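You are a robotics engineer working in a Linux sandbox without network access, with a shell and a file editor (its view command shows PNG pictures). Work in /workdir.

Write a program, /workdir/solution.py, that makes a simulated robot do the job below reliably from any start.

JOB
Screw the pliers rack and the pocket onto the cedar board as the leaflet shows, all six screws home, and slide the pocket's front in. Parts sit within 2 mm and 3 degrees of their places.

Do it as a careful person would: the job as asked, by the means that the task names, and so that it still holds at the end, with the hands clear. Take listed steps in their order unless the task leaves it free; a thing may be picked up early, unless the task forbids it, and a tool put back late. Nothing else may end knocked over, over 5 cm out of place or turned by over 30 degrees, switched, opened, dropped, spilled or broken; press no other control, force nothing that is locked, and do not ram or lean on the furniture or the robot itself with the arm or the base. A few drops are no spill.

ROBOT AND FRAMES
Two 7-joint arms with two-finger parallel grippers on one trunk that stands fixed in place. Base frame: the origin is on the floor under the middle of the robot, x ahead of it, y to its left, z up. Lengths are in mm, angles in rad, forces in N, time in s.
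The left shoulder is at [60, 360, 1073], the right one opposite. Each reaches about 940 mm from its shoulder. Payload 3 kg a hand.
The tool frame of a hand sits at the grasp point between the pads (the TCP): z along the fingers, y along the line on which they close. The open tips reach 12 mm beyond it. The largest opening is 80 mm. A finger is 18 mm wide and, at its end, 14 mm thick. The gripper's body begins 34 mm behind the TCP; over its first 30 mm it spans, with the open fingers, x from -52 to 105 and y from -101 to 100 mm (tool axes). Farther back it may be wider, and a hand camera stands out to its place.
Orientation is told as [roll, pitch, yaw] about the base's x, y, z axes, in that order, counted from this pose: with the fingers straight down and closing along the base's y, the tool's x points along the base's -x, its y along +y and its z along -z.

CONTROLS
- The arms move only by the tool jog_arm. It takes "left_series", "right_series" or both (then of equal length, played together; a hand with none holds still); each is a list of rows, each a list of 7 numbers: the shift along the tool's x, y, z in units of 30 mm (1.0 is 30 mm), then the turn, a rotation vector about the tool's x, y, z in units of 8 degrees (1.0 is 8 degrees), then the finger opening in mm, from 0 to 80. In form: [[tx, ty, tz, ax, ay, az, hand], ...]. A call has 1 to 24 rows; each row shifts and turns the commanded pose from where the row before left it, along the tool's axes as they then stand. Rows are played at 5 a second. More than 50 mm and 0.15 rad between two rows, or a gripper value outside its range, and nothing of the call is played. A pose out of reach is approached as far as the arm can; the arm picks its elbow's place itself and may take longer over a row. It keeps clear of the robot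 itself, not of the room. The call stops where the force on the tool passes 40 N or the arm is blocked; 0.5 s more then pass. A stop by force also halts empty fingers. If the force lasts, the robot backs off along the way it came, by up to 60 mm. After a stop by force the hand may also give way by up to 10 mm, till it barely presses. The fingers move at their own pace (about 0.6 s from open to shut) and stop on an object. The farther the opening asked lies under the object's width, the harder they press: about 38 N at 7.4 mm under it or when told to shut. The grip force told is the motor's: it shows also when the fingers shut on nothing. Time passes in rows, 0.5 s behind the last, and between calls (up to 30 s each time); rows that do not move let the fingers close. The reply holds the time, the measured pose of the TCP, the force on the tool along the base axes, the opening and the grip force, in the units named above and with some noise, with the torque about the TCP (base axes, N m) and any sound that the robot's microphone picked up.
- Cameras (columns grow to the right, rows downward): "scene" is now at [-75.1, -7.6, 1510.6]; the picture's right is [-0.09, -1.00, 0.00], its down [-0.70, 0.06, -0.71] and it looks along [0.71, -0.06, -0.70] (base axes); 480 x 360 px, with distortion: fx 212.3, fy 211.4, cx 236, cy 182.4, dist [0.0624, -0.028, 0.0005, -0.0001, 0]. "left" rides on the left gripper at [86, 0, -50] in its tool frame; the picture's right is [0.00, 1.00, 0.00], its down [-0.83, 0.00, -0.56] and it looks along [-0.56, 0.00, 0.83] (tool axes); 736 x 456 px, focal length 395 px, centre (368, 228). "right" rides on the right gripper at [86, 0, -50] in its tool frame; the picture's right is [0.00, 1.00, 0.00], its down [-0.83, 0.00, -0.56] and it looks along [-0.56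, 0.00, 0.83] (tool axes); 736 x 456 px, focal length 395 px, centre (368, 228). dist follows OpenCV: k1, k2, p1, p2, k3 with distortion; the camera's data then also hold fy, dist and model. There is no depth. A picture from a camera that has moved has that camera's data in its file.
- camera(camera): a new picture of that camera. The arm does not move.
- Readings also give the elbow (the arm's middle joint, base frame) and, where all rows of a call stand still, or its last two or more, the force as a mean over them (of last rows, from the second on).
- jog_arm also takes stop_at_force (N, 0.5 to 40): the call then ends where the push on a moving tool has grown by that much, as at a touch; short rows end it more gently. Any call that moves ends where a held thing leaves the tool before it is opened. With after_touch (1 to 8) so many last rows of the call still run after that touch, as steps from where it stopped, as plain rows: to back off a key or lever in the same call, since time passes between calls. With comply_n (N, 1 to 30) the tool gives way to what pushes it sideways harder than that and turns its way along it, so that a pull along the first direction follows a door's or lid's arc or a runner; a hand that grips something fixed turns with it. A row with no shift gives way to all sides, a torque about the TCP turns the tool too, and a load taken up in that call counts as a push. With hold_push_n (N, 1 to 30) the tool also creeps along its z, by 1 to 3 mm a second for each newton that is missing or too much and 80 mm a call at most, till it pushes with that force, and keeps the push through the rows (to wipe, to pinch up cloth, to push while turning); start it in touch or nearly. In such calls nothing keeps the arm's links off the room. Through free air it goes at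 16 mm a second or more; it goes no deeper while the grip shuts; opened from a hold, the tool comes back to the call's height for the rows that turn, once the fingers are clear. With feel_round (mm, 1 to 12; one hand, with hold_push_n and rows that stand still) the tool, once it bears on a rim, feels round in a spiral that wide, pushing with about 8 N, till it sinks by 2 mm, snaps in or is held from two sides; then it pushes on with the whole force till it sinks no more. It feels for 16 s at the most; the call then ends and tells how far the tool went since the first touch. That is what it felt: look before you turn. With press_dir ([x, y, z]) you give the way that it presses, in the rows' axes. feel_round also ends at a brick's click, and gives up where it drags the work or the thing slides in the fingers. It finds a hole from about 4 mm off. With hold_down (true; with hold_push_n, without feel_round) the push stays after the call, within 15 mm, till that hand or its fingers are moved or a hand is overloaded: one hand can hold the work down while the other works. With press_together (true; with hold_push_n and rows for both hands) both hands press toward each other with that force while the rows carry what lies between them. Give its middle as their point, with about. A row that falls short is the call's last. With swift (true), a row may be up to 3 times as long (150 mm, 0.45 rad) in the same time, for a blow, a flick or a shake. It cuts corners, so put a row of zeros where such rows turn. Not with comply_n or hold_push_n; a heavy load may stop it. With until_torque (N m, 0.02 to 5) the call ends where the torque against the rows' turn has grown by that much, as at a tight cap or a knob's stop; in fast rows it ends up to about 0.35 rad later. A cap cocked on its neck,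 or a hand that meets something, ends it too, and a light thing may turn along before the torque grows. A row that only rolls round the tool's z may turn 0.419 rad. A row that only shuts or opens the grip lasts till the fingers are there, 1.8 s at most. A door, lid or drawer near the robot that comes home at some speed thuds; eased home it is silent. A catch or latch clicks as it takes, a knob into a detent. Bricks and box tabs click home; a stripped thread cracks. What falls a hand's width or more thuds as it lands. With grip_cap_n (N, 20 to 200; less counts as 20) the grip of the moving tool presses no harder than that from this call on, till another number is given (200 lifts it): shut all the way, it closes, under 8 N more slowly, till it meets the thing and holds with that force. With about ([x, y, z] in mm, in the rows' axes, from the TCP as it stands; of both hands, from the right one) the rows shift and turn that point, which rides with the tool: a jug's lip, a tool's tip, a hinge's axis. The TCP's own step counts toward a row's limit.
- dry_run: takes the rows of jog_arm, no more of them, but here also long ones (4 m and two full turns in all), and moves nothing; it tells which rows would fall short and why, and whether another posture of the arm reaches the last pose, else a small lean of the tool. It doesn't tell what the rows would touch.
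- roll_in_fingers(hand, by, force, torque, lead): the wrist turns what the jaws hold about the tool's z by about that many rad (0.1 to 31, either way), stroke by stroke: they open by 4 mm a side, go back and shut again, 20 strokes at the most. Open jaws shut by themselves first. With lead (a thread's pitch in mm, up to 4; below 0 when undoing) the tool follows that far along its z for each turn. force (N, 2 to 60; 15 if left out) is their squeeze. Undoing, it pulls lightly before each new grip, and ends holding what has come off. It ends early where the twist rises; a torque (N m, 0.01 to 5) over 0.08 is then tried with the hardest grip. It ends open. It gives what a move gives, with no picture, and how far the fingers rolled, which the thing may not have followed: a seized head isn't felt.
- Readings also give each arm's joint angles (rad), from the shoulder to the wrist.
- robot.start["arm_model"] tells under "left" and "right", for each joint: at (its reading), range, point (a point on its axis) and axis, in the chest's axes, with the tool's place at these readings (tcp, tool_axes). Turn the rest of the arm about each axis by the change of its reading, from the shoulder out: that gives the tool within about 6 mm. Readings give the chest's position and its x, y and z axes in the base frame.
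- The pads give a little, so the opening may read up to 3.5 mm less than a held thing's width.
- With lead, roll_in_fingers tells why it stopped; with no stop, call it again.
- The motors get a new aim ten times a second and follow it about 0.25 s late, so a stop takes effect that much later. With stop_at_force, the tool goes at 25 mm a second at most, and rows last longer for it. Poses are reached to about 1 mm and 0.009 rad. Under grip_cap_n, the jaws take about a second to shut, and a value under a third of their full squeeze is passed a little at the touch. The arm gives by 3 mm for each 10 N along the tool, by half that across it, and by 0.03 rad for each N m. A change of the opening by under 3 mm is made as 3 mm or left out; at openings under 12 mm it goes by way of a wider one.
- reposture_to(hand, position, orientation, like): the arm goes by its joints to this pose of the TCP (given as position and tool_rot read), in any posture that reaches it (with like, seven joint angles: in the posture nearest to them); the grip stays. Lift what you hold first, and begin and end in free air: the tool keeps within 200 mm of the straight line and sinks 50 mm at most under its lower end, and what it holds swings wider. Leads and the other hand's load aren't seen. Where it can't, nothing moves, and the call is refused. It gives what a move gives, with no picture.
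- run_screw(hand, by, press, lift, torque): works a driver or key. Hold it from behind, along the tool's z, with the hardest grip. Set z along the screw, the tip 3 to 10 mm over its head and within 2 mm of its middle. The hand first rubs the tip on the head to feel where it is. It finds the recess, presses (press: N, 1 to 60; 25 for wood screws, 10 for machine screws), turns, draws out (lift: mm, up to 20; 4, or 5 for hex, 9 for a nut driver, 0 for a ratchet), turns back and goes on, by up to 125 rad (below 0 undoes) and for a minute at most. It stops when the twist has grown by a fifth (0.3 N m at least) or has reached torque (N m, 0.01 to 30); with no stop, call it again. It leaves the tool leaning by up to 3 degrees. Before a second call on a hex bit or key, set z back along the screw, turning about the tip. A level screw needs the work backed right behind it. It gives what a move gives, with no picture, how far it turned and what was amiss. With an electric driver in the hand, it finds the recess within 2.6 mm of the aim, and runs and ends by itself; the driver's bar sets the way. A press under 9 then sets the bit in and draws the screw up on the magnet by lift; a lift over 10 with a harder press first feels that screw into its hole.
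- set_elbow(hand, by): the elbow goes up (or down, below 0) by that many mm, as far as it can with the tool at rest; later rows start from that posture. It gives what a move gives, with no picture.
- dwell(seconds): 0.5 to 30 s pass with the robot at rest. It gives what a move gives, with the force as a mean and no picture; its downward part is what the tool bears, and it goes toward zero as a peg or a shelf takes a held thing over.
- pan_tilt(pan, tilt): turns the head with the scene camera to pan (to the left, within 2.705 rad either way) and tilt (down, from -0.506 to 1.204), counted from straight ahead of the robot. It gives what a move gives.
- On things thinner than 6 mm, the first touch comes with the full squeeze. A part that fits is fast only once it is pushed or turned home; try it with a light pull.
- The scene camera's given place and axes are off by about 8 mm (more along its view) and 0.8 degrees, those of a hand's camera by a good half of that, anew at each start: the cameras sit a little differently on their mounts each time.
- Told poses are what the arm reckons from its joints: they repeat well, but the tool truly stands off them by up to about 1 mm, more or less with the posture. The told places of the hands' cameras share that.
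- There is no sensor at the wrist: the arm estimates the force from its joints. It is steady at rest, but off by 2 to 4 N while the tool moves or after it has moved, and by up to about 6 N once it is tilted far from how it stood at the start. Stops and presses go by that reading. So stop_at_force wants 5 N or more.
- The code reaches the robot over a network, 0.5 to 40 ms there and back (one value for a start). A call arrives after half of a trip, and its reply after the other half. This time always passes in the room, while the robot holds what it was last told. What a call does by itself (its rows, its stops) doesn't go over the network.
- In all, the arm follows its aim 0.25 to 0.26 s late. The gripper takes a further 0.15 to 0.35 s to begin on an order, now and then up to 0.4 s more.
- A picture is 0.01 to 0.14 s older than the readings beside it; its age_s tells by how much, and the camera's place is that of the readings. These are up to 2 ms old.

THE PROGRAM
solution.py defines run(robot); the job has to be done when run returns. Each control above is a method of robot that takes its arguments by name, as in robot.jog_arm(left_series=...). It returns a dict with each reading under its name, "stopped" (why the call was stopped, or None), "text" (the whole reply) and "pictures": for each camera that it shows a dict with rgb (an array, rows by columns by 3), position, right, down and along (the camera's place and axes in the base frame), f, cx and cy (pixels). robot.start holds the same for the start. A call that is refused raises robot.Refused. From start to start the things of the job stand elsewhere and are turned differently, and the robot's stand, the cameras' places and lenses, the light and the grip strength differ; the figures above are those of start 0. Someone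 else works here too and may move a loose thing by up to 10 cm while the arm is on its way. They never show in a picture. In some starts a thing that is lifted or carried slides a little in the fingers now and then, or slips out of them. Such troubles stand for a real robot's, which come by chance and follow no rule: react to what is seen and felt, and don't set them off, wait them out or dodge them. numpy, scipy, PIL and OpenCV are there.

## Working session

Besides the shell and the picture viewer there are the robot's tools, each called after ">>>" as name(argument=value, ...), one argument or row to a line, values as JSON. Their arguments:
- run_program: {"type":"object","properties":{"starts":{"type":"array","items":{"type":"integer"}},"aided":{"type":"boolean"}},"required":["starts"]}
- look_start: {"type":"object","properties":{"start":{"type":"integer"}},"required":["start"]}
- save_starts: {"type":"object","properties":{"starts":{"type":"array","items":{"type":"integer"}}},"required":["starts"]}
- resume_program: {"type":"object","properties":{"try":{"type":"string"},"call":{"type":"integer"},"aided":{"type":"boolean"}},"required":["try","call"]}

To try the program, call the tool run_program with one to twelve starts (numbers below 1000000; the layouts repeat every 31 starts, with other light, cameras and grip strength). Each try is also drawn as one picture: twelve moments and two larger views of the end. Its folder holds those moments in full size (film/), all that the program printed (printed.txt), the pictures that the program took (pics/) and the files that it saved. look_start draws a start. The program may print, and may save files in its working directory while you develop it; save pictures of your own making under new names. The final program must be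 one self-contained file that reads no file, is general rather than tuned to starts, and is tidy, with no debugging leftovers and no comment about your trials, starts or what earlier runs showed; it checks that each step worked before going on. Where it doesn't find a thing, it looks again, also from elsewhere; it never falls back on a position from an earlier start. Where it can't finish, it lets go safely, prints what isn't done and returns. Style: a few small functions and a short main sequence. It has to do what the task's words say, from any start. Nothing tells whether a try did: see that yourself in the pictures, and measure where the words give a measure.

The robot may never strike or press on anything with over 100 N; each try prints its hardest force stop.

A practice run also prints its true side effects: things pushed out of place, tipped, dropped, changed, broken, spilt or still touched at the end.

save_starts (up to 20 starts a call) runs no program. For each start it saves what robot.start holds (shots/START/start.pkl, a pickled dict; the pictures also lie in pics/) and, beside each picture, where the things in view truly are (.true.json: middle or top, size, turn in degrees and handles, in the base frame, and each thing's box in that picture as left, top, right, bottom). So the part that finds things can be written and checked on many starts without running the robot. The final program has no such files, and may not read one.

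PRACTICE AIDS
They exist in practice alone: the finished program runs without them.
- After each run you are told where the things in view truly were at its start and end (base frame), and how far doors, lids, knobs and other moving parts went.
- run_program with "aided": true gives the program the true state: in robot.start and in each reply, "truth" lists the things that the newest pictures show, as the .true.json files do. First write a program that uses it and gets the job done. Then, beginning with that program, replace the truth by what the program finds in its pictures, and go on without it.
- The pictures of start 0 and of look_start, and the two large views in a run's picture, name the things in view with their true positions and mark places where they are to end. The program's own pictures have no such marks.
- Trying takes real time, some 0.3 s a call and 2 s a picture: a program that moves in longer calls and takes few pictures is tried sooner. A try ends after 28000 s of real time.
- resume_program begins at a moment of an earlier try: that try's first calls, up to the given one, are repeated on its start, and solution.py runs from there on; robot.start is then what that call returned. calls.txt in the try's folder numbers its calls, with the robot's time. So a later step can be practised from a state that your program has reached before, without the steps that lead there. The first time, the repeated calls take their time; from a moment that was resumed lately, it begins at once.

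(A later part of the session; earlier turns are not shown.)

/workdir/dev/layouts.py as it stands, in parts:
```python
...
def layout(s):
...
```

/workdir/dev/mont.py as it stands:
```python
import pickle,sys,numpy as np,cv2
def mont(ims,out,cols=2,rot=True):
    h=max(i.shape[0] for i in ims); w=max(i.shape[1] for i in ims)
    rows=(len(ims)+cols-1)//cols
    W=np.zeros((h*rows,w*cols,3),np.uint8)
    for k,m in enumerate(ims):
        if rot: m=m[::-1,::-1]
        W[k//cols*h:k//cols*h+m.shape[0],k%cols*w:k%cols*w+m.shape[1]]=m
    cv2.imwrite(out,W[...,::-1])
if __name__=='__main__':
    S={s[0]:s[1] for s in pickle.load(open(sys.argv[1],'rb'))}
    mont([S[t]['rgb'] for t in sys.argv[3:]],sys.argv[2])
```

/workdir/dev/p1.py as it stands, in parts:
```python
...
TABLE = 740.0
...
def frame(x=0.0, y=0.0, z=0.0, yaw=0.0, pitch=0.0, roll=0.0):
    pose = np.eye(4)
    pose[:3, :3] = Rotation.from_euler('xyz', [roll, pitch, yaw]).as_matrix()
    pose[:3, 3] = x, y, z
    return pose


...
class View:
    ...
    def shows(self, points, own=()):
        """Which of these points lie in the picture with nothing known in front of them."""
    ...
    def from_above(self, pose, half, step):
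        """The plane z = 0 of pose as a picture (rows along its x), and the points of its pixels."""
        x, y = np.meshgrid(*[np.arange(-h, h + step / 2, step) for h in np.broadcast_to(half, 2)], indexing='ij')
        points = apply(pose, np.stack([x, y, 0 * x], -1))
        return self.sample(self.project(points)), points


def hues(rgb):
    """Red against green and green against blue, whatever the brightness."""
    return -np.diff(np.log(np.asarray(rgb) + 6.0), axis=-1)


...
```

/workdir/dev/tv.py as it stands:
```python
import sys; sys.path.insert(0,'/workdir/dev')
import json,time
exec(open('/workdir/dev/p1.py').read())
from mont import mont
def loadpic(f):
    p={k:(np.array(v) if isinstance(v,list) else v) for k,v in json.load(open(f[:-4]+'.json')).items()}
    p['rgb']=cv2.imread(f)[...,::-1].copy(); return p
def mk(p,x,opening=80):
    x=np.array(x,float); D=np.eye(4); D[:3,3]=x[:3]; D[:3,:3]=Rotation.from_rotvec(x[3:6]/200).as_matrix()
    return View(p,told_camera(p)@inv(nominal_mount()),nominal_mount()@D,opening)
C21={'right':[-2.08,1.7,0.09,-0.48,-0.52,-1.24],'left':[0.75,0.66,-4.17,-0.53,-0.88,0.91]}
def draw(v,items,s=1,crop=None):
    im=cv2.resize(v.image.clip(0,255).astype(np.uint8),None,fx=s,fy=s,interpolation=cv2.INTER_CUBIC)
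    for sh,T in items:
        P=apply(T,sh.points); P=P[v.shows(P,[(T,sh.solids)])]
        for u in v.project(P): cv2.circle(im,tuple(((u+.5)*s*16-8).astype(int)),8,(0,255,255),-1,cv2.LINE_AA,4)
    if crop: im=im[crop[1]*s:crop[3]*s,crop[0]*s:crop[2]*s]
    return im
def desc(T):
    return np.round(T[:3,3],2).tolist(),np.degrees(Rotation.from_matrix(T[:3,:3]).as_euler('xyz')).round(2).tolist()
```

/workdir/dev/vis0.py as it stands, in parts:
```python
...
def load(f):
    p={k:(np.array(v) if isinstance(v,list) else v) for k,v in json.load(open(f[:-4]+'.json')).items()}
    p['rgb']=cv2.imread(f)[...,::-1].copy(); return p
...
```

View /workdir/pics/lay.png

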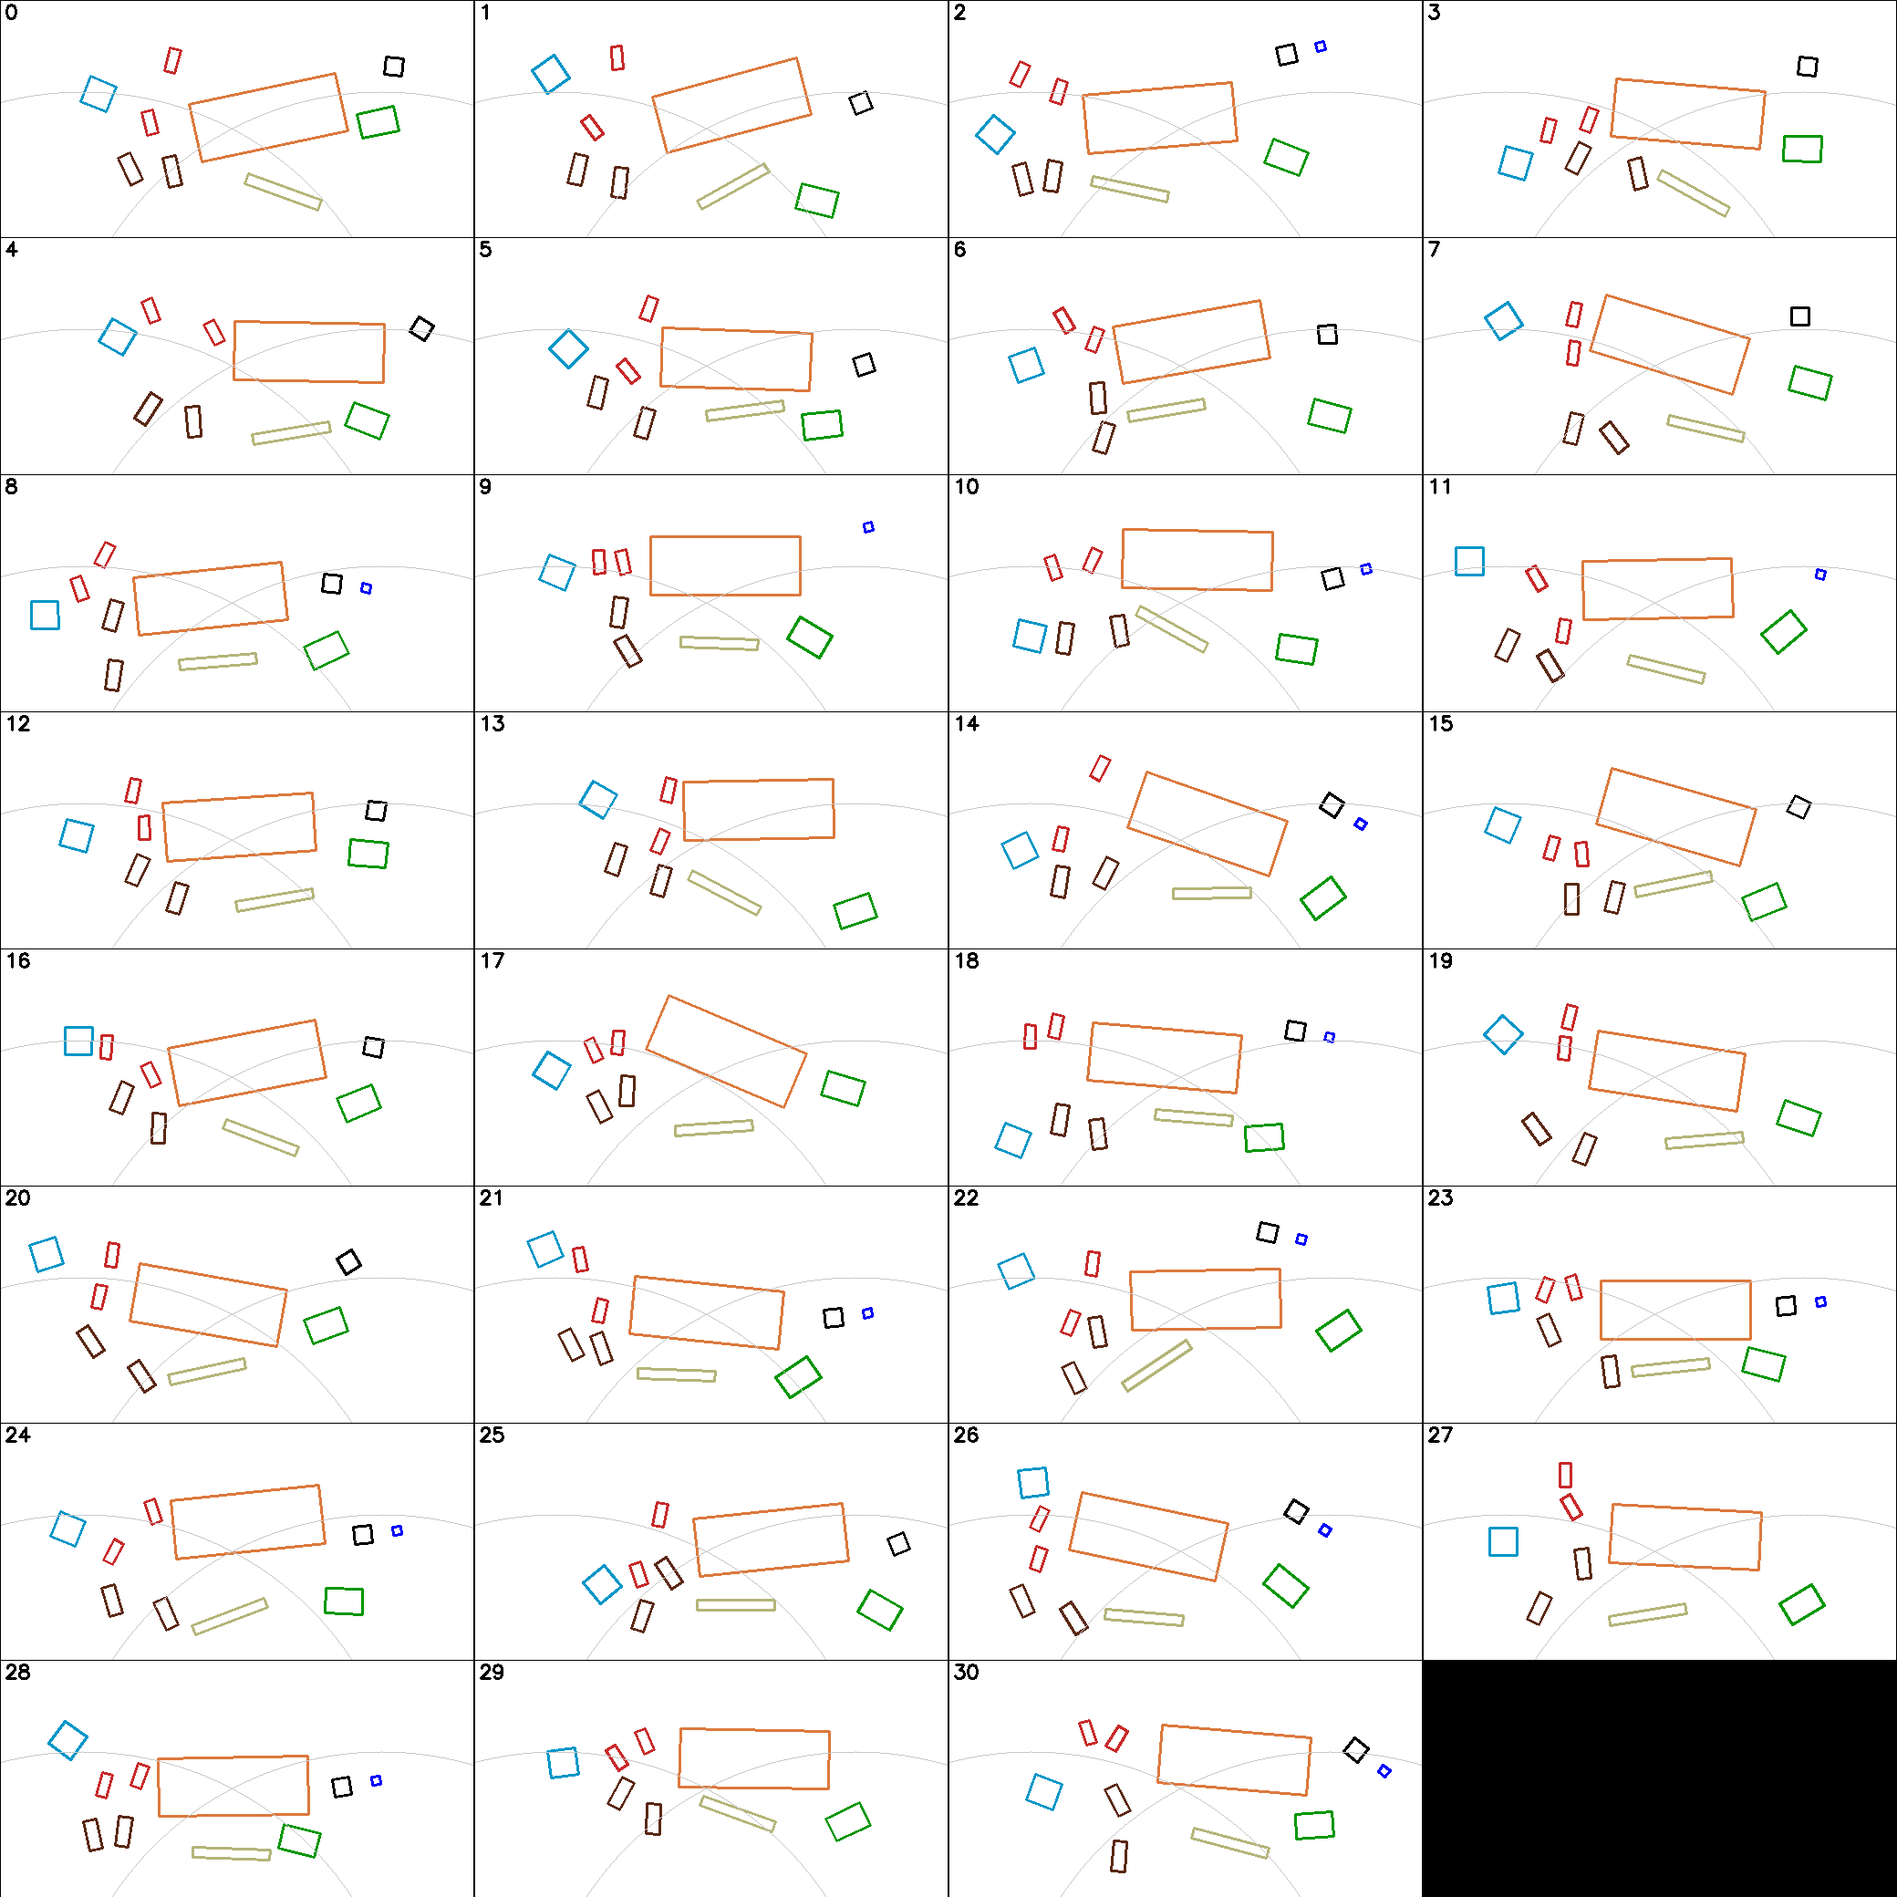

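```bash
cd /workdir; ls runs/008_start21/pics runs/009_start21/pics runs/010_start21/pics runs/011_start21/pics runs/007_start21/pics runs/012_start4/pics | grep -v json | tr '\n' ' '; python3 - <<'E'
import sys,glob,cv2
sys.path.insert(0,'dev')
from mont import mont
fs=['runs/008_start21/pics/116_right.png']+sorted(glob.glob('runs/011_start21/pics/*right.png'))[-3:]
print(fs)
mont([cv2.imread(f)[...,::-1] for f in fs],'pics/m.png')
E
```

```text
runs/007_start21/pics: 000_left.png 000_right.png 000_scene.png 032_right.png 036_right.png 038_right.png 041_right.png 044_left.png  runs/008_start21/pics: 045_left.png 092_left.png 094_left.png 096_left.png 099_left.png 102_left.png 105_left.png 110_left.png 113_left.png 115_left.png 116_right.png  runs/009_start21/pics: 111_left.png 115_left.png 122_left.png 130_left.png 132_left.png 133_right.png  runs/010_start21/pics: 113_left.png 122_left.png 125_left.png 126_right.png 131_left.png 133_left.png 134_right.png  runs/011_start21/pics: 133_right.png 137_right.png 141_left.png 144_left.png 146_left.png 147_right.png 152_left.png 159_left.png  runs/012_start4/pics: 000_left.png 000_right.png 000_scene.png ['runs/008_start21/pics/116_right.png', 'runs/011_start21/pics/133_right.png', 'runs/011_start21/pics/137_right.png', 'runs/011_start21/pics/147_right.png']
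```

View /workdir/pics/m.png

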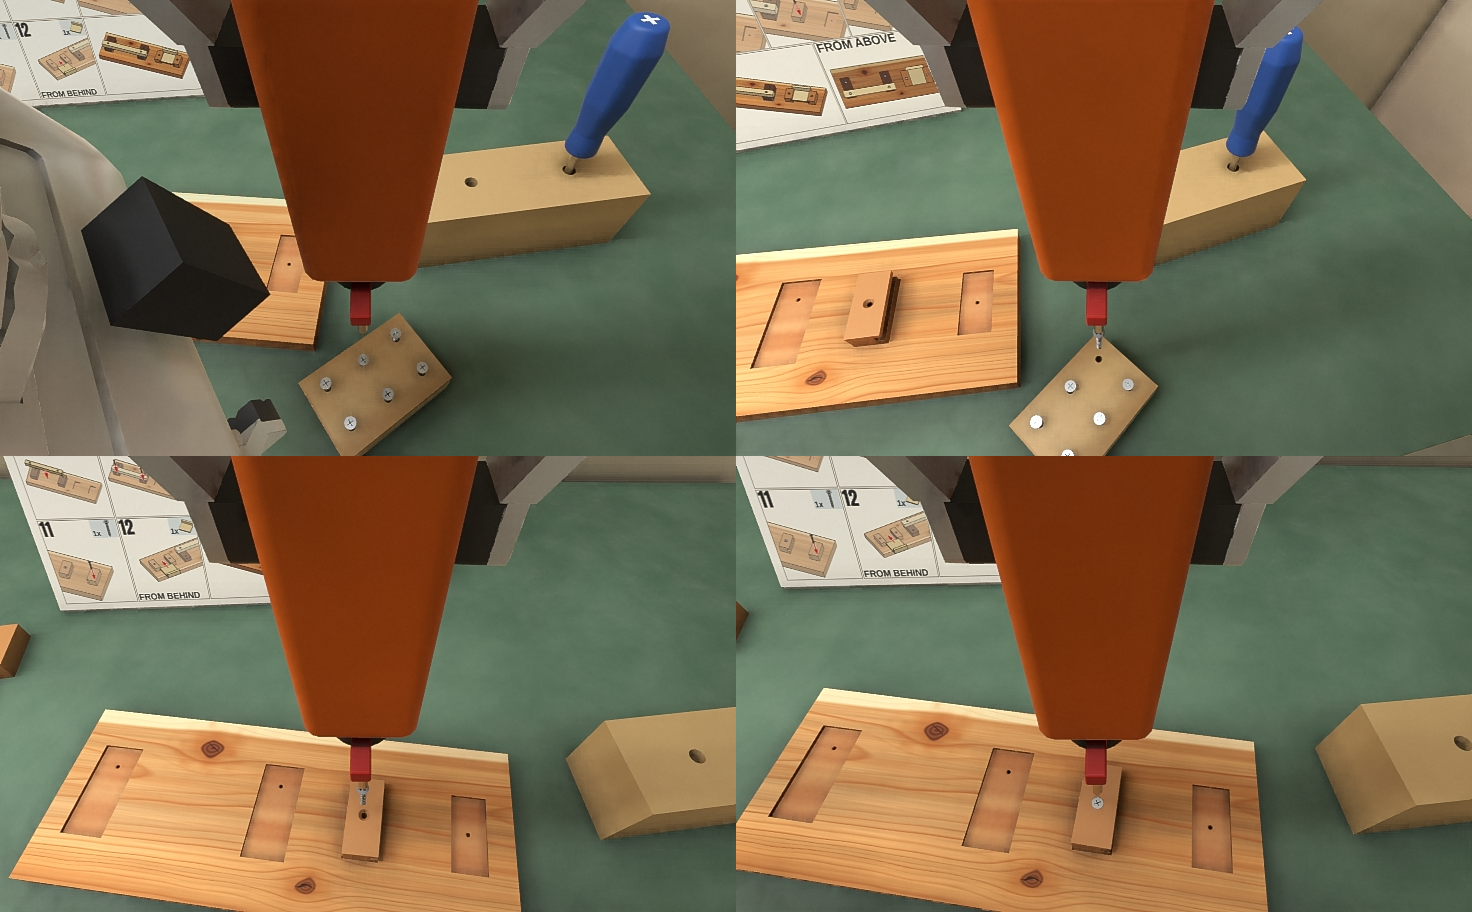

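```bash
cd /workdir; cat > dev/hue.py <<'E'
import sys; sys.path.insert(0,'/workdir/dev')
from tv import *; from layouts import layout; import pickle
H={'cedar board':19,'walnut spacer':20,'pliers bar':14,'grooved cherry block':20,'pocket front':5,'screw stand':28}
out={k:[] for k in list(H)+['table']}
ims=[]
for s in range(34):
    d=pickle.load(open(f'/workdir/shots/{s}/start.pkl','rb')); L=layout(s%31)
    for side in ['left','right']:
        v=mk(d['pictures'][side],[0]*6)
        if side=='left': ims.append(cv2.resize(d['pictures'][side]['rgb'],None,fx=.4,fy=.4,interpolation=cv2.INTER_AREA))
        h=hues(v.image); g=h[...,0]<-0.12
        if g.mean()<.05: print(s,side,'little green',g.mean()); continue
        t=np.median(h[g],axis=0); b=np.median(v.image[g][:,1]); out['table'].append([*t,b])
        for k,z in H.items():
            for x,y,a in L.get(k,[]):
                ext={'cedar board':(150,50),'walnut spacer':(22,6),'pliers bar':(60,4),'grooved cherry block':(18,5),'pocket front':(12,12),'screw stand':(35,20)}[k]
                im,P=v.from_above(frame(x,y,TABLE+z,np.radians(a)),ext,2)
                if not v.shows(P).all(): continue
                m=np.median(im.reshape(-1,3),axis=0); out[k].append([*hues(m),*(hues(m)-t),np.log(m[0]/b)])
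for k,v in out.items():
    v=np.array(v); print(k,len(v)); print(np.percentile(v,[0,5,50,95,100],axis=0).round(2).T)
mont(ims,'/workdir/pics/m.png',cols=6)
E
python3 dev/hue.py
```

```text
6 left little green 0.008992419908466819
cedar board 11
[[0.33 0.33 0.36 0.38 0.39]
 [0.49 0.5  0.52 0.55 0.55]
 [0.49 0.5  0.52 0.54 0.54]
 [0.25 0.26 0.28 0.29 0.29]
 [0.57 0.58 0.63 0.81 0.84]]
walnut spacer 63
[[ 0.26  0.31  0.39  0.44  0.47]
 [ 0.18  0.19  0.27  0.33  0.36]
 [ 0.49  0.51  0.57  0.6   0.61]
 [-0.03 -0.01  0.04  0.07  0.08]
 [-0.17 -0.13  0.02  0.09  0.13]]
pliers bar 41
[[-0.01 -0.    0.07  0.11  0.12]
 [ 0.09  0.11  0.22  0.27  0.27]
 [ 0.14  0.15  0.23  0.28  0.29]
 [-0.2  -0.14 -0.02  0.02  0.03]
 [ 0.46  0.53  0.71  0.84  0.88]]
grooved cherry block 69
[[0.11 0.28 0.36 0.4  0.43]
 [0.43 0.45 0.5  0.54 0.55]
 [0.25 0.48 0.54 0.55 0.56]
 [0.18 0.24 0.27 0.29 0.3 ]
 [0.43 0.5  0.58 0.66 0.78]]
pocket front 27
[[-0.    0.    0.06  0.11  0.13]
 [ 0.1   0.16  0.22  0.26  0.27]
 [ 0.16  0.19  0.25  0.27  0.27]
 [-0.12 -0.07 -0.    0.02  0.02]
 [ 0.53  0.61  0.73  0.81  0.82]]
screw stand 34
[[0.18 0.18 0.22 0.27 0.28]
 [0.31 0.34 0.4  0.45 0.46]
 [0.36 0.36 0.39 0.4  0.41]
 [0.1  0.11 0.15 0.17 0.18]
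 [0.42 0.45 0.52 0.65 0.66]]
table 67
[[-2.4000e-01 -2.1000e-01 -1.7000e-01 -1.3000e-01 -1.3000e-01]
 [ 1.8000e-01  2.0000e-01  2.4000e-01  2.8000e-01  3.1000e-01]
 [ 9.5300e+01  9.7890e+01  1.1252e+02  1.4772e+02  1.6137e+02]]
```

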